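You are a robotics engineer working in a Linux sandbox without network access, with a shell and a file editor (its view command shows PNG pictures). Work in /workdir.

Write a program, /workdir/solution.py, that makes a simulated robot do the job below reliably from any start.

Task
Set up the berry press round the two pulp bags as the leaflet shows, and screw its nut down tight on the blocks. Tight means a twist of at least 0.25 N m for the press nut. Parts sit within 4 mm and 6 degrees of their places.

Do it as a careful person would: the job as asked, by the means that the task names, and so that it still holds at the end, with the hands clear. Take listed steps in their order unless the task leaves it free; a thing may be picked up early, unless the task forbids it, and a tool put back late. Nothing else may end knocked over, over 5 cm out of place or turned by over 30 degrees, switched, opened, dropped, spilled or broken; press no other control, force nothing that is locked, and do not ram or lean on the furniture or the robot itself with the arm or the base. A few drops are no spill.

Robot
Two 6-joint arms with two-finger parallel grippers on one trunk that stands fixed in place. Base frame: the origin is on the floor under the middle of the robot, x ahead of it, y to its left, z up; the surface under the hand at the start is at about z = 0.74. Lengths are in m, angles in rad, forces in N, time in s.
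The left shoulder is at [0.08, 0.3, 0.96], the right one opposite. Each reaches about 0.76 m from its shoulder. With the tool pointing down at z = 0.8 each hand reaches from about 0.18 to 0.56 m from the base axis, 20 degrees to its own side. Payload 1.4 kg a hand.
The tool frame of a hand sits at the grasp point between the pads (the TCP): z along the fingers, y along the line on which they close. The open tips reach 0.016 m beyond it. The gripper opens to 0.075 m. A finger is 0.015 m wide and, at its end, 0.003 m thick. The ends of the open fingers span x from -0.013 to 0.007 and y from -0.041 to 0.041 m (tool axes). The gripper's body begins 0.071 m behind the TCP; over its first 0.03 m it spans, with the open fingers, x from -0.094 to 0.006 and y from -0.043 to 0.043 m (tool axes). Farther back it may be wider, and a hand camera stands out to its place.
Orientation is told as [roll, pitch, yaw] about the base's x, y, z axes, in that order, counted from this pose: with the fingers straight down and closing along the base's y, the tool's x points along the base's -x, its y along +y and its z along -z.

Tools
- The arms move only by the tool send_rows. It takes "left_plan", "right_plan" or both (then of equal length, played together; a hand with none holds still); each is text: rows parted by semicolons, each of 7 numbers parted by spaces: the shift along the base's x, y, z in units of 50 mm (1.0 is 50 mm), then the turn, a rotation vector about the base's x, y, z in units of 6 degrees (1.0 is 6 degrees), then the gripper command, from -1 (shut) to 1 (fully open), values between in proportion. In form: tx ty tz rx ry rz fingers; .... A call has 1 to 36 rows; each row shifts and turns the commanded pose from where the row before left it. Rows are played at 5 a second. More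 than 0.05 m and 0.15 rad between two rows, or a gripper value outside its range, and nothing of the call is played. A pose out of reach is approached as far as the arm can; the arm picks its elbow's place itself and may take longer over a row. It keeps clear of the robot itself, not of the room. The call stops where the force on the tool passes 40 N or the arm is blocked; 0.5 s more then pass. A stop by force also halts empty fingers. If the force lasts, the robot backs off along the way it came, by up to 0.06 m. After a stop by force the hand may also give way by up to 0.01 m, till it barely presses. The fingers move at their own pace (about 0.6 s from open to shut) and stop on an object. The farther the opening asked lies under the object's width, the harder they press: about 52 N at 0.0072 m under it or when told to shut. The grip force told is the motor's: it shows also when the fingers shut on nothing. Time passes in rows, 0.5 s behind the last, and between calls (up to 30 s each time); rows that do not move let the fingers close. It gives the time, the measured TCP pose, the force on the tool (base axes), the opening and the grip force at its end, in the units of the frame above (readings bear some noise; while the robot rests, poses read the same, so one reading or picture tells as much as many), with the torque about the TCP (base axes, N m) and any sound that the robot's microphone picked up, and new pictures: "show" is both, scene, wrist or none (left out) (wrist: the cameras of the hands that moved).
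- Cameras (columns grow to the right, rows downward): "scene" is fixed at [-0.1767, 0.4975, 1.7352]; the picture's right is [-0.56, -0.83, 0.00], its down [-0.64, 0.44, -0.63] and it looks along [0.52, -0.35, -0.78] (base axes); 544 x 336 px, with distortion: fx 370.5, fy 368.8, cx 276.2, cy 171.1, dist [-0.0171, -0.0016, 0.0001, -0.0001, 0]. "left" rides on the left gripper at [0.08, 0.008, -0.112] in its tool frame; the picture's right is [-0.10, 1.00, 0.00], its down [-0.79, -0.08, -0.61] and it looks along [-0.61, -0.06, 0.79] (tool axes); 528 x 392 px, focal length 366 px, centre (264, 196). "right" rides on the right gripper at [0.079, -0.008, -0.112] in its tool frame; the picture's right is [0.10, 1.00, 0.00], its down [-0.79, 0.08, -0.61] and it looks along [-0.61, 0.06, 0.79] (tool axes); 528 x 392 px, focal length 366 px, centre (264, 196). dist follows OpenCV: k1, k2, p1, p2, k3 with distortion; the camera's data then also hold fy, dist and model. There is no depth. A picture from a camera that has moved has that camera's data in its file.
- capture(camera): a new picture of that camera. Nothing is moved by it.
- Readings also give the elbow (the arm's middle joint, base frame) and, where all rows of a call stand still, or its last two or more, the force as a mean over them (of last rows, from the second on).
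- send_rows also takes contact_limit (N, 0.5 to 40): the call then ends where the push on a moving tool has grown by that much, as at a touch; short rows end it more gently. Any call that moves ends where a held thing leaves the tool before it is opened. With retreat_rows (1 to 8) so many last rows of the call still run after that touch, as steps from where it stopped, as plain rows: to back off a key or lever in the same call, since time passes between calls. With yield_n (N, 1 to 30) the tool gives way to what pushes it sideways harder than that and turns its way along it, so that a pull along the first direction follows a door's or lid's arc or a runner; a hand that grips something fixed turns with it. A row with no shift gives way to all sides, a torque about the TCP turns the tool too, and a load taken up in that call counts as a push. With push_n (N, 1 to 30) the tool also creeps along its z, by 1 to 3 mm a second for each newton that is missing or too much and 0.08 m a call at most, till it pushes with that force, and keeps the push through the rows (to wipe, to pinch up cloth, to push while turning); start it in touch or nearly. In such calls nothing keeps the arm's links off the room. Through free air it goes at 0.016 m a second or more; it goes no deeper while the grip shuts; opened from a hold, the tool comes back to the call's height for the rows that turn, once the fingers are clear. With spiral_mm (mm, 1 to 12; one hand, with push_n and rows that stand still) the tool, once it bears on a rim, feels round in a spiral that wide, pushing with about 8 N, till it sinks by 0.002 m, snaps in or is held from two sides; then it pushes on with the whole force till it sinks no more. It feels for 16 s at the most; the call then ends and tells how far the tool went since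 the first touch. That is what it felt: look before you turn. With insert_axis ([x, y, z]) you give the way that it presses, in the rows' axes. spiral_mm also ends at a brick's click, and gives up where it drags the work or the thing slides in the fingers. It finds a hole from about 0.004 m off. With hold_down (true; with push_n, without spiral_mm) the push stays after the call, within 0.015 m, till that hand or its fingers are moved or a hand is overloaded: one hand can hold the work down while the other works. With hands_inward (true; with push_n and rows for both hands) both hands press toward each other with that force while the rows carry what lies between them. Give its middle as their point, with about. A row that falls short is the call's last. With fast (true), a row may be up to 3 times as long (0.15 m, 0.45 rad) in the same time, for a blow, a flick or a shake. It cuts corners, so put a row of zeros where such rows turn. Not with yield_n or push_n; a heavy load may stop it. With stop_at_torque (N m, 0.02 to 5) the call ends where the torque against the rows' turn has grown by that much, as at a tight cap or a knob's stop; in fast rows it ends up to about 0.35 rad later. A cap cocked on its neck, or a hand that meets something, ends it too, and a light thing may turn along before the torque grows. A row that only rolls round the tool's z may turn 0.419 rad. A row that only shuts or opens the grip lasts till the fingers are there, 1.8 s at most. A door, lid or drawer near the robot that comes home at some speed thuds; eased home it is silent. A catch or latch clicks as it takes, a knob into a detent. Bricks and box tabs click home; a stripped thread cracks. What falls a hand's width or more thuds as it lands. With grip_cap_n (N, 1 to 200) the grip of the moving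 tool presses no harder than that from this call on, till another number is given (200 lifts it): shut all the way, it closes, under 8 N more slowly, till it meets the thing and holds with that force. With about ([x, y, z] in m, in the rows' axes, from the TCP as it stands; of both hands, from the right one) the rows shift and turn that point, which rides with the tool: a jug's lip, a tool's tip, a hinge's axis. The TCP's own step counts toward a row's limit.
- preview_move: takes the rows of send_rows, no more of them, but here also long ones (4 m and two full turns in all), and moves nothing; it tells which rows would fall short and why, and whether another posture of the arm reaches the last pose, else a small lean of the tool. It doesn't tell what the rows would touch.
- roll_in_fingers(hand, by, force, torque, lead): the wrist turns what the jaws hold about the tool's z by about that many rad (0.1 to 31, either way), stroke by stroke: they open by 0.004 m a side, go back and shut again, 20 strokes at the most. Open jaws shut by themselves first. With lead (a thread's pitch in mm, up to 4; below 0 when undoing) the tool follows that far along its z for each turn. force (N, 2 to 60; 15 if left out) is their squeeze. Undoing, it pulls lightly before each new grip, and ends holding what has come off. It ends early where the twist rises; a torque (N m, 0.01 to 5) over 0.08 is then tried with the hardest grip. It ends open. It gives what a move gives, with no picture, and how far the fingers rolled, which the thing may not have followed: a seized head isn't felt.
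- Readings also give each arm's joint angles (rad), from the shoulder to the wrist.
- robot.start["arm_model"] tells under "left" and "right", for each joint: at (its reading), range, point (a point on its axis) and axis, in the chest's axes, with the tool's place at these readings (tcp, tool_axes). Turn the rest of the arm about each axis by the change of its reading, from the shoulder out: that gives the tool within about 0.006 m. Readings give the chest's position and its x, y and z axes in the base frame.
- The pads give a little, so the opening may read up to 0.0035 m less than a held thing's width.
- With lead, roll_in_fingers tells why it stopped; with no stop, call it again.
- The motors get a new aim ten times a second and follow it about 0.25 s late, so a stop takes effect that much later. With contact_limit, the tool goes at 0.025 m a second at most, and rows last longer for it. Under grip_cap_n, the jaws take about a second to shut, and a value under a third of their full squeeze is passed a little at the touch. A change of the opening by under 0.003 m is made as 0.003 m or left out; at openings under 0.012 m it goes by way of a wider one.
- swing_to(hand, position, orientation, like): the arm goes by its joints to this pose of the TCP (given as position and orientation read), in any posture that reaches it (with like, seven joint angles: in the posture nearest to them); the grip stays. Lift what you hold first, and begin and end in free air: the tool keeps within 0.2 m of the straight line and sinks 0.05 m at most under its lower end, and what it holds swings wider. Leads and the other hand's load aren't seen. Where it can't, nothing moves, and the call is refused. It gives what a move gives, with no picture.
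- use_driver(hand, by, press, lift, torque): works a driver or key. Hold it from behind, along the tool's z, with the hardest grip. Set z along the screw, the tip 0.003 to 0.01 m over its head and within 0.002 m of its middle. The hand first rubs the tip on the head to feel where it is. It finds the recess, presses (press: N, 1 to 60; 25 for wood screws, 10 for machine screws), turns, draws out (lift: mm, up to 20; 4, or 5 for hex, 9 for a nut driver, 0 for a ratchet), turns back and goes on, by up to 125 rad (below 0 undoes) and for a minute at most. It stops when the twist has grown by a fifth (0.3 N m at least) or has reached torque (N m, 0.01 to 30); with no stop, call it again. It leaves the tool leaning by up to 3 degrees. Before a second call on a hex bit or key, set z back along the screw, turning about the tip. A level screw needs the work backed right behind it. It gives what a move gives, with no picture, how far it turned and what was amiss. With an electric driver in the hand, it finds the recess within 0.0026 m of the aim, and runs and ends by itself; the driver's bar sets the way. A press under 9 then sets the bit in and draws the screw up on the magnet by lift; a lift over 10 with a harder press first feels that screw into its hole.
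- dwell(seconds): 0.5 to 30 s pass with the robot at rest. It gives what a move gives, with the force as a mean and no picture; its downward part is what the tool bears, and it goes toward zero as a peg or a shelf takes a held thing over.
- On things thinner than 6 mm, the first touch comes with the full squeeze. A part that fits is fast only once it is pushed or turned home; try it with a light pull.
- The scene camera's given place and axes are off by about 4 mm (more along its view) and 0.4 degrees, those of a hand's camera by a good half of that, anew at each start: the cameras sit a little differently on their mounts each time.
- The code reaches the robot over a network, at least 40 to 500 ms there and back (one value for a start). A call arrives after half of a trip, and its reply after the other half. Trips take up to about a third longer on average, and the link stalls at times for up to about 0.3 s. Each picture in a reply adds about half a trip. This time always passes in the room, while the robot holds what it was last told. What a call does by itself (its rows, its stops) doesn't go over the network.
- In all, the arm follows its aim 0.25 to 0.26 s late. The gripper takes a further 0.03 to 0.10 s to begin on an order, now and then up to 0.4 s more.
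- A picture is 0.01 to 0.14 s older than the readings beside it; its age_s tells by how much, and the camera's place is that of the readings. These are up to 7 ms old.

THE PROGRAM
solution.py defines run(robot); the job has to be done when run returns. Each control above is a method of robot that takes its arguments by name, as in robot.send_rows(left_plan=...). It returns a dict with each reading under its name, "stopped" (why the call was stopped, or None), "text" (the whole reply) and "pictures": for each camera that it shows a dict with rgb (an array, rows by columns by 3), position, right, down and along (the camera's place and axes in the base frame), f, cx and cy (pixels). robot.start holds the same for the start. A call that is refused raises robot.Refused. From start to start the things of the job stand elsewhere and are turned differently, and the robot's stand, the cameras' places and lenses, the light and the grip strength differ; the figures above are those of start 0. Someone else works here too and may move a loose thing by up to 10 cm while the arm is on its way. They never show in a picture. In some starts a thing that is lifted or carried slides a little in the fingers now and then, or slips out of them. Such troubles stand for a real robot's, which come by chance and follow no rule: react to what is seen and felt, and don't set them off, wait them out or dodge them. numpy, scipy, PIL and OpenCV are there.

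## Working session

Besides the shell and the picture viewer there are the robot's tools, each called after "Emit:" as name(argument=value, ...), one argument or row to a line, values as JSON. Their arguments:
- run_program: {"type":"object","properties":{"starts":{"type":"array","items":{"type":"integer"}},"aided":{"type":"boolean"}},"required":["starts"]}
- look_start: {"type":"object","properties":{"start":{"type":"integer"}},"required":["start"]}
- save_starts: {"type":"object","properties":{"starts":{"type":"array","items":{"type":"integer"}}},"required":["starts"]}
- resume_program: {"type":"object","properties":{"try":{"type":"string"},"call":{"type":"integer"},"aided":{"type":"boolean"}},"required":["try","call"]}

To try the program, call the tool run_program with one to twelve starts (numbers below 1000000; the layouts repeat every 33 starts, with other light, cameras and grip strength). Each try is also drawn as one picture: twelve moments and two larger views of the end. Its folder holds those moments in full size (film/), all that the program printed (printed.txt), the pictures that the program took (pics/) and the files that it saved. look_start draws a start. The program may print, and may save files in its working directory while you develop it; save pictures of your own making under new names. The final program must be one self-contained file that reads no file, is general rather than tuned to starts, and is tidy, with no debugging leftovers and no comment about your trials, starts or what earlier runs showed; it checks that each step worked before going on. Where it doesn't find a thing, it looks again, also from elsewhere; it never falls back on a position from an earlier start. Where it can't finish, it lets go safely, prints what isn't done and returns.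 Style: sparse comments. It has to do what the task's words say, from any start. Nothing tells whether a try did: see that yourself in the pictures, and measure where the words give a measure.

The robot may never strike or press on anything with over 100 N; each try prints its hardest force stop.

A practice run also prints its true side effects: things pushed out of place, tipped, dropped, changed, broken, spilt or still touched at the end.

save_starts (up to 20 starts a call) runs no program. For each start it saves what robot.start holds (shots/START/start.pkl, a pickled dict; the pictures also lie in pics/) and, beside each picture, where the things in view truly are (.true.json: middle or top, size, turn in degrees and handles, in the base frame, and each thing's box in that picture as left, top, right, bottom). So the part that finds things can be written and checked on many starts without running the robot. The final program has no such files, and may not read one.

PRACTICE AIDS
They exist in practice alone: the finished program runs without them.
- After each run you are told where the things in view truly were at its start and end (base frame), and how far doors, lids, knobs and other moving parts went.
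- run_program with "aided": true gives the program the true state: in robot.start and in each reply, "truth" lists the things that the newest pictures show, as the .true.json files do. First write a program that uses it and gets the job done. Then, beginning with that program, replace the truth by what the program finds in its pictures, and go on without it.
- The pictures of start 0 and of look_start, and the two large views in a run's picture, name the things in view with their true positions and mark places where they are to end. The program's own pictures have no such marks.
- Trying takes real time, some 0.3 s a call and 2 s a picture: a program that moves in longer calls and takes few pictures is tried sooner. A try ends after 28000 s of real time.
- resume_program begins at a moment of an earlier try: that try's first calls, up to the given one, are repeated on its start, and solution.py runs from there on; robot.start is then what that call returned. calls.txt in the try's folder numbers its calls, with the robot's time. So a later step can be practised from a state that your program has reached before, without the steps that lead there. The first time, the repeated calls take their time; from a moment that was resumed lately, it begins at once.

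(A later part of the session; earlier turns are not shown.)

View /workdir/v/a.png

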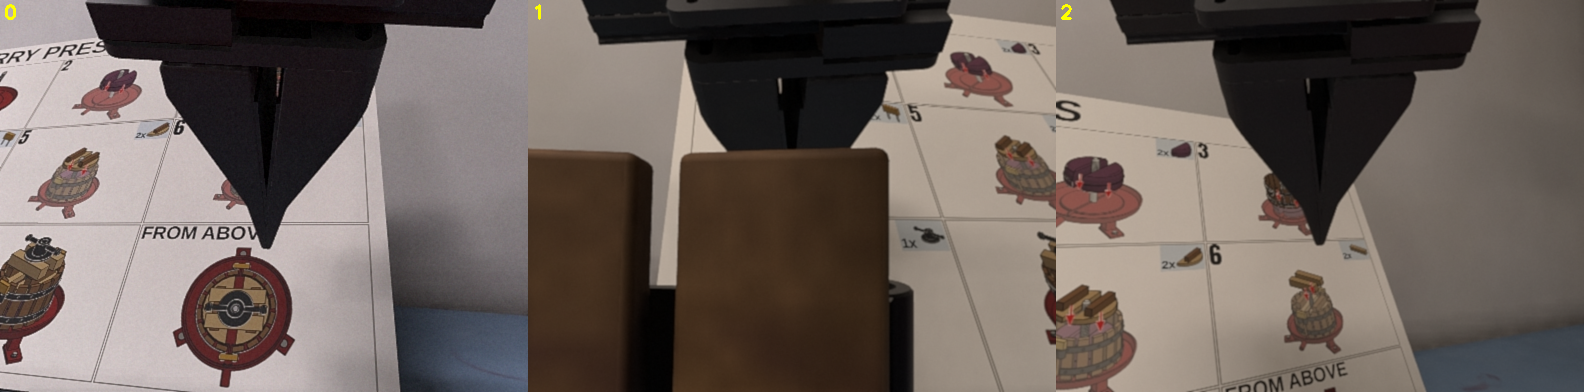

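```bash
cd /workdir; wc src/*.py dev/*.py; cat src/p1_base.py src/p2_mesh.py src/p3_shapes.py
```

```text
   111    391   2808 src/p1_base.py
   168   1059   8745 src/p2_mesh.py
   107    689   4775 src/p3_shapes.py
    79    515   4004 src/p4_view.py
   114    827   6246 src/p5_arm.py
    92    527   4629 src/p6_drive.py
   179   1076   9043 src/p7_scene.py
   152    992   8030 src/p8_find.py
   335   2596  19639 src/p90_plan.py
    63    468   2988 src/p91_goals.py
   372   1853  17423 src/p92_job.py
    70    295   4174 dev/ba.py
    20     93   1137 dev/ba2.py
   104    784   6962 dev/dbg.py
    15     36    712 dev/err.py
    43    137   2397 dev/err2.py
    33    102   1699 dev/fit0.py
    19     63   1212 dev/fr.py
    45    279   2023 dev/kin.py
    21     67   1397 dev/layouts.py
    10     33    507 dev/leaf.py
    41    201   2325 dev/lib.py
    98    838   5724 dev/mot0.py
    12     38    878 dev/mot1.py
    16     57    775 dev/ov.py
    91    224   1620 dev/p1_base.py
   155    970   7955 dev/p2_mesh.py
    71    467   3655 dev/p4_view.py
    53    636   4346 dev/par.py
    29     80   2016 dev/room.py
    15     67    857 dev/show.py
    29     69   2290 dev/surv.py
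    14     37    600 dev/t1.py
    16     60   1083 dev/t2.py
    10     27    658 dev/t3.py
    42    175   2710 dev/t4.py
    33    110   1859 dev/t5.py
    10     29    681 dev/t6.py
    15     58    750 dev/t7.py
  2902  17025 151332 total
"""Sets up the berry press as its leaflet shows, and screws the nut down.

Models of the parts are matched to the edges in the wrist pictures. One Kalman filter keeps the parts' poses
and the arms' calibration, and every grip and path is chosen by checking reach and clearance against them.
"""
import itertools
import math

import cv2
import numpy as np
from scipy.linalg import block_diag
from scipy.spatial import cKDTree
from scipy.spatial.transform import Rotation

MM = 1e-3
DEG = math.pi / 180
TABLE = 0.74
SIDES = ("left", "right")
X, Y, UP = np.eye(3)
DOWN = np.diag([-1.0, 1.0, -1.0])


class Setback(Exception):
    """A step went wrong in a way that a fresh look and a new try may mend."""


# ---------------------------------------------------------------- geometry

def rot(v):
    v = np.array(v, float)
    return Rotation.from_rotvec(v.reshape(-1, 3)).as_matrix().reshape(v.shape + (3,))


def turn(axis, angle):
    K = np.cross(np.eye(3), axis)
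    return np.eye(3) + np.multiply.outer(np.sin(angle), K) + np.multiply.outer(1 - np.cos(angle), K @ K)


def rotvec(R):
    return Rotation.from_matrix(R.reshape(-1, 3, 3)).as_rotvec().reshape(R.shape[:-1])


def pose(R=np.eye(3), p=(0, 0, 0)):
    T = np.zeros(np.broadcast_shapes(R.shape[:-2], np.shape(p)[:-1]) + (4, 4))
    T[..., :3, :3], T[..., :3, 3], T[..., 3, 3] = R, p, 1
    return T


def flat(x, y, z, yaw=0.0):
    return pose(turn(UP, yaw), np.stack(np.broadcast_arrays(x, y, z), -1))


def inv(T):
    R = T[..., :3, :3].swapaxes(-1, -2)
    return pose(R, -(R @ T[..., :3, 3:])[..., 0])


def apply(T, P):
    return P @ T[..., :3, :3].swapaxes(-1, -2) + (T[..., :3, 3] if np.ndim(P) == 1 else T[..., None, :3, 3])


def shifted(T, d):
    return pose(T[..., :3, :3], T[..., :3, 3] + d)


def nudged(T, d):
    return pose(rot(d[..., 3:]) @ T[..., :3, :3], T[..., :3, 3] + d[..., :3])


def gap(A, B):
    """The shift and turn that take pose A to pose B."""
    return np.concatenate([B[..., :3, 3] - A[..., :3, 3], rotvec(B[..., :3, :3] @ A[..., :3, :3].swapaxes(-1, -2))], -1)


def between(A, B, count):
    return nudged(A, np.linspace(0, 1, count)[:, None] * gap(A, B))


def azimuth(v):
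    return math.atan2(v[1], v[0])


def yaw_of(T):
    return azimuth(T[:, 0])


def lean_of(T):
    return math.acos(np.clip(T[2, 2], -1, 1))


def wrap(a):
    return (a + math.pi) % (2 * math.pi) - math.pi


def norm(v):
    return np.linalg.norm(v, axis=-1)


def unit(v):
    return v / np.maximum(norm(v), 1e-12)[..., None]


def carried(arm):
    """Takes a twist about one point to the same twist about a point `arm` away."""
    A = np.eye(6)
    A[:3, 3:] = np.cross(arm, np.eye(3))
    return A


def spread(shift, angle):
    return np.diag(np.r_[np.broadcast_to(shift, 3) * MM, np.broadcast_to(angle, 3) * DEG] ** 2)

# ---------------------------------------------------------------- meshes

BLUE, RED, PURPLE, WOOD, BRASS, DARK, WHITE, UNSEEN, STEEL = range(9)


def prism(outline, z0, z1):
    return np.array([[(x, y, z) for x, y in outline] for z in (z0, z1)], float)


def box(x0, x1, y0, y1, z0, z1):
    return prism([(x0, y0), (x1, y0), (x1, y1), (x0, y1)], z0, z1)


def lathe(profile, n):
    a = np.arange(n) * 2 * math.pi / n
    return np.array([np.c_[r * np.cos(a), r * np.sin(a), np.full(n, z)] for r, z in profile])


def moved(rings, p=(0, 0, 0), degrees=(0, 0, 0)):
    return rings @ rot(np.multiply(degrees, DEG)).T + p


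class Shape:
    """A mesh made of solids; each solid is a stack of closed rings (in mm) and a material."""

    def __init__(self, solids):
        verts, quads, edges, owner, stuff, first = [], [], [], [], [], [0]
        for k, (rings, material) in enumerate(solids):
            rings = np.concatenate([rings[:1] * 0 + rings[0].mean(0), rings, rings[:1] * 0 + rings[-1].mean(0)]) * MM
            m, n = rings.shape[:2]
            v = np.arange(m * n).reshape(m, n)
            w = np.roll(v, -1, 1)
            q = np.stack([v[:-1], w[:-1], w[1:], v[1:]], -1).reshape(-1, 4)
            P = rings.reshape(-1, 3)[q]
            if (np.cross(P[:, 2] - P[:, 0], P[:, 3] - P[:, 1]) * P.mean(1)).sum() < 0:
                q = q[:, ::-1]
            f = v[:-1] + first[-1]
            v0 = sum(map(len, verts))
            edges += [np.stack([v[1:-1] + v0, w[1:-1] + v0, f[:-1], f[1:]], -1).reshape(-1, 4),
                      np.stack([v[1:-2] + v0, v[2:-1] + v0, f[1:-1], np.roll(f, 1, 1)[1:-1]], -1).reshape(-1, 4)]
            verts.append(rings.reshape(-1, 3))
            quads.append(q + v0)
            owner += [k] * len(q)
            stuff += [material] * len(q)
            first.append(first[-1] + len(q))
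        self.verts, self.quads, self.edges = np.vstack(verts), np.vstack(quads), np.vstack(edges)
        self.owner, self.stuff, self.first = np.array(owner), np.array(stuff), first
        P = self.verts[self.quads]
        self.cross = np.cross(P[:, 2] - P[:, 0], P[:, 3] - P[:, 1])
        self.normals, self.middles = unit(self.cross), P.mean(1)
        self.sharp = (self.normals[self.edges[:, 2]] * self.normals[self.edges[:, 3]]).sum(1) < 0.6
        self.lo, self.hi = self.verts.min(0), self.verts.max(0)
        self.centre = (self.lo + self.hi) / 2
        self.radius = norm(self.verts - self.centre).max()
        self.clouds, self.tree = {}, None
        corners = self.verts[self.edges[self.sharp, :2]]
        step = max(4 * MM, self.radius / 16)
        line = np.vstack([np.linspace(a, b, int(3 * norm(b - a) / step) + 2) for a, b in corners])
        line = line[np.unique(np.floor(line / step), axis=0, return_index=True)[1]]
        self.probes = np.vstack([line, self.cloud(self.radius / 5)[0]])

    def cloud(self, step):
        """Evenly spread surface points, with their normals and materials."""
        if step not in self.clouds:
            rng = np.random.default_rng(0)
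            area = norm(self.cross) / 2
            f = rng.choice(len(area), int(8 * area.sum() / step ** 2) + 50, p=area / area.sum())
            s, t = rng.random((2, len(f), 1))
            a, b, c, d = self.verts[self.quads[f]].transpose(1, 0, 2)
            P = (a * (1 - s) + b * s) * (1 - t) + (d * (1 - s) + c * s) * t
            cell = np.c_[np.floor(P / step), np.round(self.normals[f] * 0.7)]
            keep = np.unique(cell, axis=0, return_index=True)[1]
            self.clouds[step] = P[keep], self.normals[f[keep]], self.stuff[f[keep]]
        return self.clouds[step]

    def distance(self, P, far):
        if self.tree is None:
            self.tree = cKDTree(self.cloud(max(1.2 * MM, self.radius / 70))[0], balanced_tree=False)
        d = np.full(P.shape[:-1], far)
        near = ((P > self.lo - far) & (P < self.hi + far)).all(-1)
        d[near] = np.minimum(self.tree.query(P[near], eps=0.1, distance_upper_bound=far)[0], far)
        return d


class Render:
    """What a camera sees of some (shape, pose) pairs: a face per pixel, and the visible edges."""

    def __init__(self, view, eye, things):
        self.view, self.things = view, things
        h, w = view.size
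        self.face = np.full((h, w), -1, np.int32)
        self.near = np.zeros((h, w), np.float32)
        self.seen, planes, stuff, thing, solid, base = {}, [], [], [], [], 0
        us, vs = (np.arange(w, dtype=np.float32) - view.cx) / view.f, (np.arange(h, dtype=np.float32) - view.cy) / view.f
        for k, (shape, T) in enumerate(things):
            M = inv(eye) @ T
            c = apply(M, shape.centre)
            if (abs(c[0]) - c[2] * w / 2 / view.f > 1.3 * shape.radius
                    or abs(c[1]) - c[2] * h / 2 / view.f > 1.2 * shape.radius):
                continue
            V, N, C = apply(M, shape.verts), shape.normals @ M[:3, :3].T, apply(M, shape.middles)
            offset = (N * C).sum(1)
            front = offset < -1e-7
            plane = (N / np.where(front, offset, -1.0)[:, None]).astype(np.float32)
            pix = np.clip(view.project(V), -3000, 3000)[shape.quads]
            drawn = (front & (V[shape.quads, 2].min(1) > 0.008) & (pix.max(1) > 0).all(1) & (pix.min(1) < (w, h)).all(1))
            for a, b in zip(shape.first, shape.first[1:]):
                fs = a + np.flatnonzero(drawn[a:b])
                if not len(fs):
                    continue
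                fs = fs[np.argsort(-norm(C[fs]))]
                x0, y0 = np.maximum(pix[fs].min((0, 1)), 0).astype(int)
                x1, y1 = np.minimum(pix[fs].max((0, 1)) + 2, (w, h)).astype(int)
                ids = np.full((y1 - y0, x1 - x0), -1, np.int32)
                for f, poly in zip(fs.tolist(), np.round((pix[fs] - (x0, y0)) * 8).astype(np.int32)):
                    cv2.fillConvexPoly(ids, poly, f, 8, 3)
                near = plane[ids, 0] * us[x0:x1] + plane[ids, 1] * vs[y0:y1, None] + plane[ids, 2]
                near = np.minimum(near, 1 / V[shape.quads[fs], 2].min())
                win = (ids >= 0) & (near > self.near[y0:y1, x0:x1])
                self.near[y0:y1, x0:x1][win] = near[win]
                self.face[y0:y1, x0:x1][win] = ids[win] + base
            self.seen[k] = V, C, front, base
            planes.append(plane)
            stuff.append(shape.stuff)
            thing.append(np.full(len(N), k))
            solid.append(shape.owner + base)
            base += len(N)
        self.planes = np.vstack(planes + [np.zeros((1, 3))])
        self.stuff = np.concatenate(stuff + [[BLUE]])
        self.thing = np.concatenate(thing + [[-1]])
        self.solid = np.concatenate(solid + [[-1]])

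    def at(self, pix):
        h, w = self.view.size
        return self.face[np.clip(np.round(pix[:, 1]).astype(int), 0, h - 1), np.clip(np.round(pix[:, 0]).astype(int), 0, w - 1)]

    def edges(self, k, step=4.0):
        """Points on thing k's visible edges: own coordinates, outward picture normals, materials within and without."""
        if k not in self.seen:
            return None
        shape, view = self.things[k][0], self.view
        V, C, front, base = self.seen[k]
        E = shape.edges
        fa, fb = front[E[:, 2]], front[E[:, 3]]
        E = E[((fa != fb) | (fa & shape.sharp)) & (V[E[:, :2], 2].min(1) > 0.02) & (shape.stuff[E[:, 2]] != UNSEEN)]
        A, B = view.project(V[E[:, 0]]), view.project(V[E[:, 1]])
        count = np.diff(np.floor(np.r_[0, np.cumsum(np.minimum(norm(B - A), 800))] / step)).astype(int)
        i = np.repeat(np.arange(len(E)), count)
        t = ((np.arange(len(i)) - np.repeat(np.cumsum(count) - count, count) + 0.5) / count[i])[:, None]
        E, along = E[i], unit(B - A)[i]
        P = V[E[:, 0]] * (1 - t) + V[E[:, 1]] * t
        pix = view.project(P)
        own = np.where(front[E[:, 2]], E[:, 2], E[:, 3])
        n = along[:, ::-1] * (1, -1)
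        n *= np.where(((view.project(C[own]) - pix) * n).sum(1) > 0, -1, 1)[:, None]
        inner, outer = self.at(pix - 1.8 * n), self.at(pix + 2.2 * n)
        ok = view.inside(pix, 3) & (self.solid[inner] == shape.owner[own] + base)
        for f in (np.where(self.solid[inner] == self.solid[outer], inner, -1), outer):
            ok &= (self.planes[f] * P).sum(1) * (1 - 0.005 / P[:, 2]) < 1
        ok &= self.stuff[outer] != UNSEEN
        if not ok.any():
            return None
        E, t = E[ok], t[ok]
        return dict(points=shape.verts[E[:, 0]] * (1 - t) + shape.verts[E[:, 1]] * t, normal=n[ok], ends=E[:, :2], t=t,
                    inner=shape.stuff[own[ok]], outer=self.stuff[outer[ok]], behind=self.thing[outer[ok]],
                    solid=shape.owner[own[ok]], rim=front[E[:, 2]] != front[E[:, 3]])



# ---------------------------------------------------------------- the things (mm)
# Half-round parts have their origin at the middle of their circle and bulge toward +x.

FLOOR, PLATFORM, SPINDLE_TOP = 38.5, 42.2, 193.0
BAG_HEIGHT, BOARD_HEIGHT, BLOCK_HEIGHT = 62.0, 36.0, 26.0
SOCKET = np.array([11.5, 83.2, 79.5])
STAVES = (np.arange(8) - 3.5) * 22.0
SEATS = (-33, 33)
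CORNERS = [(x, y, *(0, 0.7)[::k * x * y]) for x, y in ((1, 1), (-1, 1), (-1, -1), (1, -1)) for k in (1, -1)]
HANDLE_HEIGHT = 26.2


def segment(radius, chord, z):
    a = np.linspace(-1, 1, 17) * math.acos(chord / radius)
    return np.c_[radius * np.cos(a), radius * np.sin(a), np.full(17, z)]


def press_solids():
    yield lathe([(97.2, 34.2), (105.1, 54), (100.9, 54), (100.7, FLOOR)], 48), RED
    yield lathe([(63.8, FLOOR), (63.8, PLATFORM)], 40), RED
    yield box(-81.5, 81.5, -1.2, 1.2, FLOOR, 47.8), RED
    yield lathe([(7.5, PLATFORM), (7.5, SPINDLE_TOP - 4), (5.6, SPINDLE_TOP)], 16), STEEL
    yield moved(lathe([(7.8, 0), (7.8, 24.7)], 16), (-103.8, 0, 38.8), (0, -106, 0)), RED
    for a in (0, 120, 240):
        yield moved(box(78, 121.1, -13.9, 13.9, 0, 6.4), degrees=(0, 0, a)), RED
        yield moved(box(78, 88.4, -10.9, 10.9, 6.4, 34.2), degrees=(0, 0, a)), RED


def bag_solids():
    profile = [(7, 0.3), (3, 6), (0.8, 14), (0, 28), (0.2, 42), (1.2, 52), (3, 58), (9, BAG_HEIGHT)]
    yield np.array([segment(62.1 - inset, 9.9 + inset, z) for inset, z in profile]), PURPLE


def half_solids():
    for a in STAVES:
        yield moved(box(66.2, 74.8, -10.5, 10.5, 0.5, 94.7), degrees=(0, 0, a)), WOOD
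    for z in (14.2, 66.3):
        section = np.array([(74.8, 0, z), (77.7, 0, z), (77.7, 0, z + 12.1), (74.8, 0, z + 12.1)])
        yield np.array([moved(section, degrees=(0, 0, a)) for a in np.linspace(-85.4, 85.4, 17)]), DARK
    for sign in (-1, 1):
        yield moved(lathe([(6.8, -19.8), (6.8, 0), (4.6, 0), (4.6, -19)], 16), SOCKET * (1, sign, 1)), DARK


def board_solids():
    yield np.array([segment(63.1, 8.9, z) for z in (0.5, 14)]), WOOD
    yield box(25.4, 42.6, -40.7, 40.7, 14, 35.8), WOOD


def staple_solids():
    yield np.array([[(x * (16.8 - d - a), y * (4.9 - d - b), z) for x, y, a, b in CORNERS]
                    for d, z in ((0.7, 24), (0, 24.8), (0, 43.1), (0.7, 43.9))]), BRASS
    for x in (-SOCKET[0], SOCKET[0]):
        yield moved(lathe([(1, 0), (2.6, 4), (2.6, 24)], 10), (x, 0, 0)), STEEL


def nut_solids():
    yield lathe([(34.1, 0.3), (34.1, 5.9)], 32), DARK
    yield lathe([(16.9, 5.9), (16.9, 36), (8.2, 36), (8.2, 7)], 24), DARK
    ball = [(8.3 * math.cos(a * DEG), 53 + 8.3 * math.sin(a * DEG)) for a in (-25, 0, 25, 50, 75)]
    for a in (-90, 90):
        yield moved(lathe([(5, 16), (5, 46.4)] + ball, 12), (0, 0, HANDLE_HEIGHT), (0, a, 0)), DARK


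def holder_solids(loaded):
    yield box(-55.9, 55.9, -20, 20, 0.4, 27.9), WOOD
    for x in SEATS if loaded else ():
        yield box(x - 16.3, x + 16.3, -4.4, 4.4, 28, 47.8), BRASS


def leaflet_solids():
    yield np.array([[(x, -96, 3), (x, -93, 2), (x, 58, 263), (x, 55, 265)] for x in (-210, 210)], float), WHITE
    yield box(-210, 210, -94, 96, 0, 3), WHITE


def finger_solids(sign):
    rings = [(16, 7.5, -3, 0.2, 2), (6, 7.5, -12, 0, 4), (-12, 7.5, -25, 0.5, 7), (-40, 8, -52, 2.5, 18),
             (-53, 8.5, -74, 3.6, 23), (-62, 8.5, -92, 3.8, 23)]
    yield np.array([[(a, c, z), (a, d, z), (b, d, z), (b, c, z)] for z, a, b, c, d in rings]) * (1, sign, 1), DARK
    yield box(-92, 9, -36, 24, -72, -60) * (1, sign, 1), UNSEEN


def palm_solids():
    yield box(-94, 6, -44, 44, -88, -71), UNSEEN
    yield box(-92, -70, -16, 16, -112, -88), UNSEEN
    yield moved(lathe([(30, -192), (30, -88)], 12), (-44, 0, 0)), UNSEEN


def camera_solids(sign):
    yield moved(box(-16, 80, -4, 4, -126, -118), degrees=(0, 0, sign * 5)), UNSEEN
    yield moved(moved(box(-11, 11, -11, 11, -11, 11), degrees=(0, -37.7, 0)), (88, 0, -122), (0, 0, sign * 5.7)), UNSEEN


def wrist_solids():
    yield moved(lathe([(33, 30), (33, 90)], 12), degrees=(0, 90, 0)), UNSEEN
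    yield box(-35, 50, -38, 38, 30, 105), UNSEEN


SHAPES = {name: Shape(solids) for name, solids in dict(
    press=press_solids(), bag=bag_solids(), half=half_solids(), board=board_solids(), staple=staple_solids(),
    nut=nut_solids(), block=[(box(-54.8, 54.8, -12.8, 12.8, 0.5, 25.8), WOOD)], holder=holder_solids(False),
    loaded_holder=holder_solids(True), leaflet=leaflet_solids(),
    finger_a=finger_solids(1), finger_b=finger_solids(-1), palm=palm_solids(),
    left_camera=camera_solids(1), right_camera=camera_solids(-1), wrist=wrist_solids(),
    link=[(lathe([(42, -35), (42, 50), (34, 90), (34, 250)], 10), UNSEEN)],
    shelf=[(box(-80, 160, -430, 430, 830, 890), UNSEEN)]).items()}
```

```bash
cd /workdir; cat src/p4_view.py src/p5_arm.py
```

```text
# ---------------------------------------------------------------- pictures

# material, log(R/G), log(B/G), log brightness against the table, and the three spreads
COLOURS = [
    (BLUE, -0.17, 0.14, -0.1, 0.05, 0.05, 0.5),
    (RED, 0.95, 0.0, -0.5, 0.28, 0.08, 0.6),
    (PURPLE, 0.6, 0.42, -0.6, 0.2, 0.13, 0.6),
    (WOOD, 0.32, -0.4, -0.6, 0.09, 0.12, 0.6),
    (WOOD, 0.16, -0.33, 0.0, 0.06, 0.1, 0.5),
    (BRASS, 0.28, -1.15, -0.3, 0.12, 0.35, 0.6),
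    (DARK, -0.02, 0.0, -1.3, 0.07, 0.07, 0.55),
    (WHITE, 0.02, -0.04, 0.2, 0.06, 0.07, 0.4),
]


def tones(rgb):
    c = np.log(rgb.astype(np.float32) + 8)
    return np.dstack([c[..., 0] - c[..., 1], c[..., 2] - c[..., 1], c.mean(2)])


def table_tone(rgb, last=None):
    """The table's colour and brightness; at first it is sought by way of the grey hand at the picture's foot."""
    if last is None:
        grey = np.log(rgb[-45:, 150:-150].mean((0, 1)) + 1)
        last = np.r_[grey[0] - grey[1] - 0.157, grey[2] - grey[1] + 0.151, 4.8]
    t = tones(cv2.resize(rgb, None, fx=0.25, fy=0.25, interpolation=cv2.INTER_AREA)).reshape(-1, 3)
    t = t[(np.abs(t[:, :2] - last[:2]) < 0.09).all(1) & (t[:, 2] > 3.9)]
    return np.r_[np.median(t[:, :2], 0), np.percentile(t[:, 2], 65)] if len(t) > 600 else last


def camera_pose(picture):
    u, _, vt = np.linalg.svd(np.array([picture[k] for k in ("right", "down", "along")], float).T)
    return pose(u @ vt, picture["position"])


class View:
    def __init__(self, picture, tone):
        self.rgb = picture["rgb"]
        self.size = self.rgb.shape[:2]
        self.f, self.cx, self.cy = picture["f"], picture["cx"], picture["cy"]
        self.smooth = cv2.GaussianBlur(self.rgb.astype(np.float32), (0, 0), 0.7)
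        t = tones(self.smooth) - np.float32(tone - (COLOURS[0][1], COLOURS[0][2], 0))
        like = np.zeros(self.size + (8,), np.float32)
        for m, *row in COLOURS:
            mean, spread = np.float32(row[:3]), np.float32(row[3:])
            d = (((t - mean) / spread) ** 2).sum(2)
            like[..., m] += (1 + d / 8) ** -5.5 / spread.prod()
        like[..., UNSEEN] = 0.01
        self.chance = like / like.sum(2, keepdims=True)

    def project(self, P):
        return P[..., :2] / np.maximum(P[..., 2:], 1e-3) * self.f + (self.cx, self.cy)

    def inside(self, pix, margin=0):
        return ((pix >= margin) & (pix < np.array(self.size[::-1]) - 1 - margin)).all(-1)

    def matches(self, pix, edge, reach):
        """For each edge point, the strengths and offsets of the three best picture edges along its normal."""
        s = np.arange(-reach - 4, reach + 5)
        at = (pix[:, None] + s[:, None] * edge["normal"][:, None]).astype(np.float32)
        sample = lambda img: cv2.remap(img, at, None, cv2.INTER_LINEAR, borderMode=cv2.BORDER_REPLICATE)
        colour = sample(self.smooth)
        slope = norm(colour[:, 2:] - colour[:, :-2])[:, 2:-2]
        level = colour.mean(2)[:, 4:-4]
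        chance = np.concatenate([sample(self.chance[..., :4]), sample(self.chance[..., 4:])], 2)
        own = chance[np.arange(len(pix)), :, np.minimum(edge["inner"], UNSEEN)]
        before, after = (own[:, :-8] + own[:, 1:-7] + own[:, 2:-6]) / 3, (own[:, 8:] + own[:, 7:-1] + own[:, 6:-2]) / 3
        a, b, c = slope[:, :-2], slope[:, 1:-1], slope[:, 2:]
        strength = np.clip((b / (level + 25) - 0.03) / 0.15, 0, 1) * ((b >= a) & (b > c))
        alike = (edge["inner"] == edge["outer"]) | (edge["inner"] == STEEL)
        steel = (edge["inner"] == STEEL)[:, None]
        strength *= np.where(alike[:, None], 0.6 * np.where(steel, 0.7, np.minimum(before, after) + 0.15 * before),
                             np.clip(1.3 * (before - after), 0, 1) + 0.15 * before)
        offset = s[4:-4] + np.clip(0.5 * (a - c) / np.minimum(a - 2 * b + c, -1e-3), -0.5, 0.5)
        strength *= self.inside(at[:, 4:-4], 1)
        best = np.argsort(-strength, 1)[:, :3]
        return np.take_along_axis(strength, best, 1), np.take_along_axis(offset, best, 1)



# ---------------------------------------------------------------- the arms

BASE, OFFSET, GAIN, SAG, TOOL, MOUNT, DRIFT = (slice(i, i + 6) for i in range(0, 42, 6))
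CALIBRATION_SPREAD = np.r_[[3 * MM] * 3, [0.008] * 3, [0.012] * 6, [0.008] * 6, [0.02] * 6, [3 * MM] * 3, [0.04] * 3,
                           [2.5 * MM] * 3, [0.005] * 3, 0.001, 0.0015, 0.0015, 0.003, 0.003, 0.003]
STIFFNESS = np.array([330, 250, 250, 16.5, 16.5, 10])
WEIGHT = dict(bag=2.8, half=1.4, staple=0.4, board=0.5, block=0.4, nut=2.0)


class Arm:
    """Kinematics of one arm, as it reads itself and as it truly stands (by the calibration found so far)."""

    def __init__(self, start, side):
        model, joints = start["arm_model"][side], [0, 1, 3, 4, 5, 6]
        self.side, self.sign = side, 1 if side == "left" else -1
        self.limits, self.home = np.array(model["range"])[joints], np.array(model["at"])[joints]
        p, roll = np.array(model["point"])[joints], np.array(model["axis"][6])
        wrist = p[5] + roll * ((p[4] - p[5]) @ roll)
        self.foot = np.r_[p[0, :2], p[1, 2]] + start["chest position"]
        self.lengths = norm(p[1, :2] - p[0, :2]), norm(p[2] - p[1]), norm(p[3] - p[2]), norm(wrist - p[3])
        self.straight = self.home[2] - math.acos(unit(p[2] - p[1]) @ unit(p[3] - p[2]))
        self.wrist = np.array(model["tool_axes"]) @ (wrist - model["tcp"])
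        self.limits[2, 0], self.limits[4] = self.straight + 0.15, (0.25, math.pi - 0.25)
        self.calibration = np.zeros(42)
        self.update(start)
        self.camera = inv(self.read) @ camera_pose(start["pictures"][side])
        self.command, self.bias, self.asked = self.q.copy(), np.zeros(6), self.opening
        self.load = self.view = None

    def own(self, q):
        """This arm's version of a posture given for the left arm."""
        return np.array(q) if self.sign > 0 else np.multiply(q, (-1, 1, 1, 1, -1, -1)) + (0, 0, 0, 0, math.pi, 0)

    def update(self, reply):
        R = Rotation.from_euler("xyz", reply[self.side + "_orientation"]).as_matrix() @ DOWN
        self.read = pose(R, reply[self.side + "_position"])
        self.q, self.opening = self.inverse(self.read), reply[self.side + "_opening"]

    def forward(self, q):
        """Poses of the upper arm, forearm, wrist and tool."""
        q1, q2, q3, q4, q5, q6 = np.moveaxis(q, -1, 0)
        yaw = turn(UP, q1)
        upper, fore, wrist = (yaw @ turn(Y, a) for a in (q2, q2 + q3 - self.straight, q2 + q3 + q4 - math.pi))
        tool = wrist @ turn(X, math.pi / 2 - q5) @ turn(UP, -q6) @ DOWN
        steps = np.array([yaw[..., 0], upper[..., 2], fore[..., 2], -wrist[..., 2]])
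        p = self.foot + np.cumsum((steps.T * self.lengths).T, 0)
        return np.array([pose(upper, p[0]), pose(fore, p[1]), pose(wrist, p[3]), pose(tool, p[3] - tool @ self.wrist)])

    def inverse(self, T, least_bend=0.0):
        out, upper, fore, drop = self.lengths
        w = apply(T, self.wrist) - self.foot
        q1 = np.arctan2(w[..., 1], w[..., 0])
        M = turn(UP, -q1) @ T[..., :3, :3] @ DOWN
        pitch = np.arctan2(M[..., 0, 2], M[..., 2, 2])
        r, z = norm(w[..., :2]) - out + drop * np.sin(pitch), w[..., 2] + drop * np.cos(pitch)
        bend = np.arccos(np.clip((r * r + z * z - upper ** 2 - fore ** 2) / (2 * upper * fore), -1, math.cos(least_bend)))
        q2, q3 = np.arctan2(r, z) - np.arctan2(fore * np.sin(bend), upper + fore * np.cos(bend)), bend + self.straight
        return np.stack([q1, q2, q3, pitch + math.pi - q2 - q3, np.arccos(np.clip(-M[..., 1, 2], -1, 1)),
                         -np.arctan2(M[..., 1, 0], M[..., 1, 1])], -1)

    def misreading(self, q, c):
        upper, fore, wrist, tool = self.forward(q)
        weight = apply(tool, np.array([-0.044, 0, -0.08]))
        lever = [np.cross(F[..., :3, k], weight - F[..., :3, 3])[..., 2] for F, k in ((upper, 1), (fore, 1), (wrist, 1), (wrist, 0))]
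        lever = np.stack([0 * lever[0]] + lever + [0.1 * tool[..., 2, 1]], -1)
        return c[..., OFFSET] + c[..., DRIFT] + c[..., GAIN] * (q - self.home) + c[..., SAG] * lever

    def ends(self, c):
        return nudged(pose(p=self.foot), c[..., BASE]) @ pose(p=-self.foot), nudged(pose(), c[..., TOOL])

    def links(self, q, c=None):
        c = self.calibration if c is None else c
        base, tool = self.ends(c)
        links = base @ self.forward(q + self.misreading(q, c))
        links[3] = links[3] @ tool
        return links

    def hand(self, q=None):
        return self.links(self.q if q is None else q)[3]

    def eye(self, q, c=None):
        c = self.calibration if c is None else c
        return self.links(q, c)[3] @ nudged(self.camera, c[..., MOUNT])

    def reach(self, T):
        """The joint readings at which the hand truly has pose T."""
        base, tool = self.ends(self.calibration)
        q = self.inverse(inv(base) @ T @ inv(tool), 0.1)
        return q - self.misreading(q - self.misreading(q, self.calibration), self.calibration)

    def sag(self, q):
        """How far the joints give way under the load."""
        if not self.load:
            return 0.0
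        tool = self.forward(q[:, None] + np.vstack([np.zeros(6), np.eye(6) * 1e-5]))[3]
        height = apply(tool, apply(self.load.T, self.load.shape.centre))[..., 2]
        return WEIGHT[self.load.kind] * (height[:, :1] - height[:, 1:]) * 1e5 / STIFFNESS

    def slack(self, q):
        return np.minimum(q - self.limits[:, 0], self.limits[:, 1] - q).min(-1)

    def raised(self, q, rise, pull):
        """The posture with the hand that much higher and nearer to the shoulder, as far as the joints allow."""
        shift = rise * UP - pull * np.array([math.cos(q[0]), math.sin(q[0]), 0])
        return np.clip(self.inverse(shifted(self.forward(q)[3], shift), 0.3), self.limits[:, 0] + 0.04, self.limits[:, 1] - 0.04)

    def bodies(self, q, opening):
        upper, fore, wrist, tool = self.links(q)
        finger = np.multiply.outer(opening / 2, Y)
        parts = [("finger_a", tool @ pose(p=finger)), ("finger_b", tool @ pose(p=-finger)), ("palm", tool),
                 (self.side + "_camera", tool), ("wrist", wrist), ("link", fore), ("link", upper)]
        return [(SHAPES[name], T) for name, T in parts]
```

```bash
cd /workdir; cat src/p6_drive.py src/p7_scene.py
```

```text
# ---------------------------------------------------------------- moving

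WIDEST = 0.075
STICTION = np.array([1.4, 3.2, 1.5, 8.8, 8, 9.6]) * 1e-3


class Shot:
    """A wrist picture, with how both arms stood when it was taken."""

    def __init__(self, arm, view, arms):
        self.arm, self.view = arm, view
        self.stance = {a: (a.q.copy(), a.opening) for a in arms}
        self.eye = arm.eye(arm.q)


class Driver:
    """Plays joint paths as rows, leading each joint by what its friction takes away."""

    def __init__(self, robot):
        self.robot = robot
        self.arms = [Arm(robot.start, side) for side in SIDES]
        self.tone = {arm: table_tone(robot.start["pictures"][arm.side]["rgb"]) for arm in self.arms}

    def shot(self, arm, picture):
        tone = self.tone[arm]
        self.tone[arm] = tone + (table_tone(picture["rgb"], tone) - tone) * (0.4, 0.4, 1)
        arm.view = View(picture, self.tone[arm])
        return Shot(arm, arm.view, self.arms)

    def capture(self, arm):
        return self.shot(arm, self.robot.capture(camera=arm.side)["pictures"][arm.side])

    def paced(self, arm, corners, pace):
        """Joint positions, one a row, from where the arm is through the corners, easing in and out."""
        corners = np.vstack([arm.q, corners])
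        fine = np.vstack([np.linspace(a, b, 8, endpoint=False) for a, b in zip(corners, corners[1:])] + [corners[-1]])
        tool = arm.forward(fine)[3]
        step = gap(tool[:-1], tool[1:])
        effort = np.max([norm(step[:, :3]), norm(step[:, 3:]) * 0.28, np.abs(np.diff(fine, axis=0)).max(1) * 0.28], 0)
        along = np.r_[0, np.cumsum(effort + 1e-9)]
        count = math.ceil(along[-1] / pace)
        speed = np.minimum(np.minimum(np.arange(count + 2), np.arange(count + 2)[::-1]) + 1, 3) if count > 2 else np.ones(count)
        at = np.cumsum(speed) / speed.sum() * along[-1]
        return np.array([np.interp(at, along, column) for column in fine.T]).T

    def play(self, paths, hold=2, free=True, look=False, **options):
        """Returns the reply, with "halted" telling whether the paths were cut short, and the pictures as "shots"."""
        length, commands = max(map(len, paths.values())) + hold, {}
        for arm, path in paths.items():
            before = np.vstack([[arm.q] * 4, path])[:len(path)]
            lead = STICTION * np.tanh((path - before) / (0.55 * STICTION + 0.001)) - arm.bias - arm.sag(path)
            command = np.clip(path + lead, arm.limits[:, 0] + 0.005, arm.limits[:, 1] - 0.005)
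            commands[arm] = command[np.minimum(np.arange(length), len(path) - 1)]
        reply = self.send(commands, look, **options)
        for arm, path in paths.items():
            if free and not reply["halted"]:
                arm.bias = np.clip(arm.bias + 0.5 * (arm.q - path[-1]), -0.03, 0.03)
        return reply

    def send(self, commands, look=False, **options):
        rows = {}
        for arm, command in commands.items():
            tool = arm.forward(np.vstack([arm.command, command]))[3]
            rows[arm] = gap(tool[:-1], tool[1:])
        split = np.max([np.ceil(np.maximum(norm(r[:, :3]) / 0.049, norm(r[:, 3:]) / 0.148) + 1e-9) for r in rows.values()], 0)
        for arm, r in rows.items():
            r = np.repeat(r / split[:, None], split.astype(int), 0) / np.repeat([0.05, 6 * DEG], 3)
            rows[arm] = [" ".join("%.5f" % v for v in [*row, 2 * arm.asked / WIDEST - 1]) for row in r]
        for first in range(0, int(split.sum()), 36):
            plans = {arm.side + "_plan": ";".join(r[first:first + 36]) for arm, r in rows.items()}
            show = "wrist" if look and first + 36 >= split.sum() else "none"
            try:
                reply = dict(self.robot.send_rows(show=show, **plans, **options))
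            except self.robot.Refused as refusal:
                raise Setback(f"a move was refused: {refusal}")
            reply["halted"] = bool(reply["stopped"]) or "out of reach" in reply["text"]
            if reply["halted"]:
                break
        for arm in self.arms:
            arm.update(reply)
        for arm, command in commands.items():
            arm.command = arm.q if reply["halted"] else command[-1]
        pictures = reply.get("pictures") or {}
        reply["shots"] = [self.shot(arm, pictures[arm.side]) if arm.side in pictures else self.capture(arm)
                          for arm in commands if look]
        return reply

    def jaws(self, arm, opening, rows=2, **options):
        arm.asked = min(opening, WIDEST)
        return self.send({arm: np.array([arm.command] * rows)}, **options)


# ---------------------------------------------------------------- keeping track

STANDING = spread((6, 6, 0.3), (0.3, 0.3, 6))
TUMBLED = spread((6, 6, 3), (4, 4, 6))
MODEL_ERROR = dict(bag=spread(0.5, 0.8), leaflet=spread(3, 1), press=spread(0.25, 0.12), half=spread(0.25, 0.2),
                   finger=spread(0.5, 0.4), staple=spread(0.2, 0.6))


class Thing:
    """A thing's pose is in the base frame, or in the tool frame while an arm holds it."""

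    def __init__(self, kind, T, slot):
        self.kind, self.shape, self.T, self.slot = kind, SHAPES[kind], T, slot
        self.holder, self.side, self.tries = None, None, 0

    def where(self, q=None):
        return self.holder.hand(q) @ self.T if self.holder else self.T

    def middle(self):
        return apply(self.where(), self.shape.centre)


class Fit:
    """How well a thing's model sits on a picture: edge points tried, share of them matched, share of its own colour."""

    def __init__(self, count=0, edges=0.0, colour=0.0):
        self.count, self.edges, self.colour = count, edges, colour
        self.good = count >= 15 and edges > 0.36 and colour > 0.4
        self.bad = count >= 25 and (edges < 0.25 or colour < 0.25)


class Scene:
    def __init__(self, arms):
        self.arms, self.things = arms, []
        self.slots = {arm: slice(42 * i, 42 * i + 42) for i, arm in enumerate(arms)}
        self.P = np.diag(np.tile(CALIBRATION_SPREAD, 2) ** 2)
        self.posture = {arm: arm.q for arm in arms}
        self.table = None

    def of(self, kind):
        return [t for t in self.things if t.kind == kind]

    def add(self, kind, T, cov):
        self.things.append(Thing(kind, T, slice(len(self.P), len(self.P) + 6)))
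        self.P = block_diag(self.P, cov)
        return self.things[-1]

    def put(self, thing, T, cov, holder=None):
        thing.T, thing.holder = T, holder
        self.P[thing.slot], self.P[:, thing.slot] = 0, 0
        self.loosen(thing, cov)

    def loosen(self, thing, cov):
        self.P[thing.slot, thing.slot] += cov

    def state(self):
        return self.P.copy(), [(t, t.T) for t in self.things], [a.calibration for a in self.arms], dict(self.posture)

    def restore(self, state, step=None):
        P, things, calibrations, posture = state
        step = np.zeros(len(P)) if step is None else step
        self.P, self.things, self.posture = P.copy(), [t for t, _ in things], dict(posture)
        for thing, T in things:
            thing.T = nudged(T, step[thing.slot])
        for arm, c in zip(self.arms, calibrations):
            arm.calibration = c + step[self.slots[arm]]

    def age(self, shot):
        """The part of an arm's error that no calibration explains fades as the arm moves."""
        for arm, (q, _) in shot.stance.items():
            keep = math.exp(-np.abs(q - self.posture[arm]).max() / 0.5 - 0.01)
            drift = np.arange(len(self.P))[self.slots[arm]][DRIFT]
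            self.P[drift] *= keep
            self.P[:, drift] *= keep
            self.P[drift, drift] += (1 - keep ** 2) * CALIBRATION_SPREAD[DRIFT] ** 2
            arm.calibration = np.r_[arm.calibration[:DRIFT.start], keep * arm.calibration[DRIFT]]
            self.posture[arm] = q

    def render(self, shot):
        shot.eye = shot.arm.eye(shot.stance[shot.arm][0])
        bodies = [(t.shape, t.where(shot.stance[t.holder][0] if t.holder else None)) for t in self.things]
        bodies += shot.arm.bodies(*shot.stance[shot.arm])[:3] + [(SHAPES["shelf"], pose())]
        bodies += [body for arm in self.arms if arm is not shot.arm for body in arm.bodies(*shot.stance[arm])]
        return Render(shot.view, shot.eye, bodies)

    def sensitivity(self, arm, q, frame):
        """The pose of an arm's hand or camera, and its twist for each unit of the state."""
        T = frame(np.tile(q, (43, 1)), arm.calibration + np.vstack([np.zeros(42), np.eye(42) * 1e-5]))
        A = np.zeros((6, len(self.P)))
        A[:, self.slots[arm]] = gap(T[0], T[1:]).T * 1e5
        return T[0], A

    def evidence(self, shot, render, wanted):
        """For each wanted thing and finger in view: its edge points, and how they move with the state."""
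        eye, camera = self.sensitivity(shot.arm, shot.stance[shot.arm][0], shot.arm.eye)
        hands = {a: self.sensitivity(a, q, lambda q, c: a.links(q, c)[3]) for a, (q, _) in shot.stance.items()}
        for k, thing in enumerate(self.things + ["finger_a", "finger_b"]):
            edge = render.edges(k) if thing in wanted else None
            if edge is None or len(edge["points"]) < 8:
                continue
            finger, (shape, T) = isinstance(thing, str), render.things[k]
            holder, origin = shot.arm if finger else thing.holder, apply(T, shape.centre)
            M = -carried(origin - eye[:3, 3]) @ camera
            axes = np.eye(6)
            if holder:
                hand, twist = hands[holder]
                M += carried(origin - hand[:3, 3]) @ twist
                axes = block_diag(hand[:3, :3], hand[:3, :3])
            if not finger:
                M[:, thing.slot] += carried(origin - T[:3, 3]) @ axes
            W = apply(T, edge["points"])
            C, n = apply(inv(eye), W), edge["normal"]
            g = (np.c_[n, -(n * C[:, :2]).sum(1) / C[:, 2]] * shot.view.f / C[:, 2:]) @ eye[:3, :3].T
            depth = np.r_[origin - eye[:3, 3], 0, 0, 0] * max(0.004, 0.3 * MM / shape.radius)
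            error = MODEL_ERROR.get("finger" if finger else thing.kind, spread(0.25, 0.35)) + np.outer(depth, depth)
            yield dict(thing=thing, index=k, edge=edge, pix=shot.view.project(C), M=M, error=error,
                       J=np.c_[g, np.cross(W - origin, g)], blur=np.maximum(0.8, 0.3 * MM * shot.view.f / C[:, 2]))

    def solve(self, items, step, rounds):
        """Annealed least squares on the edge matches. Returns the step from the prior state, and the new covariance."""
        M = np.vstack([item["M"] for item in items])
        C = M @ self.P @ M.T + block_diag(*[item["error"] for item in items])
        prior = -M @ step
        z = np.zeros(len(M))
        for share in np.linspace(0, 1, rounds):
            H, b = [], []
            for item, twist in zip(items, z.reshape(-1, 6)):
                J, (strength, offset) = item["J"], item["matches"]
                width = np.maximum(item["blur"], item["reach"] * 0.55 * 0.22 ** share)
                w = strength * np.exp(-0.5 * ((offset - (J @ twist)[:, None]) / width[:, None]) ** 2)
                total = w.sum(1)
                item["matched"] = total / (total + 0.15)
                weight = 0.3 * item["matched"] / width ** 2
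                H.append(J.T @ (J * weight[:, None]))
                b.append(J.T @ (weight * (w * offset).sum(1) / (total + 1e-9)))
            H = block_diag(*H)
            gain = np.linalg.inv(np.eye(len(M)) + H @ C)
            y = gain @ (np.concatenate(b) - H @ prior)
            z = prior + C @ y
        PM = self.P @ M.T
        P = self.P - PM @ gain @ H @ PM.T
        return PM @ y, (P + P.T) / 2

    def observe(self, shot, wanted=None):
        """Updates the state from one picture. Returns a Fit for each thing."""
        self.age(shot)
        wanted = self.things + ["finger_a", "finger_b"] * (not shot.arm.load) if wanted is None else wanted
        prior, step, reaches, fits = self.state(), np.zeros(len(self.P)), {}, {t: Fit() for t in self.things}
        for _ in range(5):
            render = self.render(shot)
            items = list(self.evidence(shot, render, wanted))
            if not items:
                self.restore(prior)
                return fits
            for item in items:
                C = item["M"] @ self.P @ item["M"].T + item["error"]
                doubt = math.sqrt(((item["J"] @ C) * item["J"]).sum(1).mean())
                last = reaches.get(item["thing"])
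                item["reach"] = reaches[item["thing"]] = int(np.clip(last / 2.2 if last else 2.5 * doubt + 3, 4, 48))
                item["matches"] = shot.view.matches(item["pix"], item["edge"], item["reach"])
            before = step
            step, P = self.solve(items, before, 6)
            if max(item["reach"] for item in items) <= 5:
                break
            self.restore(prior, step)
        owner, stuff = render.thing[render.face], np.minimum(render.stuff[render.face], UNSEEN)
        colour = np.take_along_axis(shot.view.chance, stuff[..., None], 2)[..., 0]
        for item in items:
            own = colour[(owner == item["index"]) & (stuff != UNSEEN)]
            fits[item["thing"]] = Fit(len(item["pix"]), item["matched"].mean(), own.mean() if len(own) else 1.0)
        misfits = [item["thing"] for item in items if item["matched"].mean() < 0.28]
        if misfits:
            self.restore(prior)
            return {**self.observe(shot, [t for t in wanted if t not in misfits]), **{t: fits[t] for t in misfits}}
        self.restore(prior, step)
        self.P, shot.eye = P, shot.arm.eye(shot.stance[shot.arm][0])
        return fits
```

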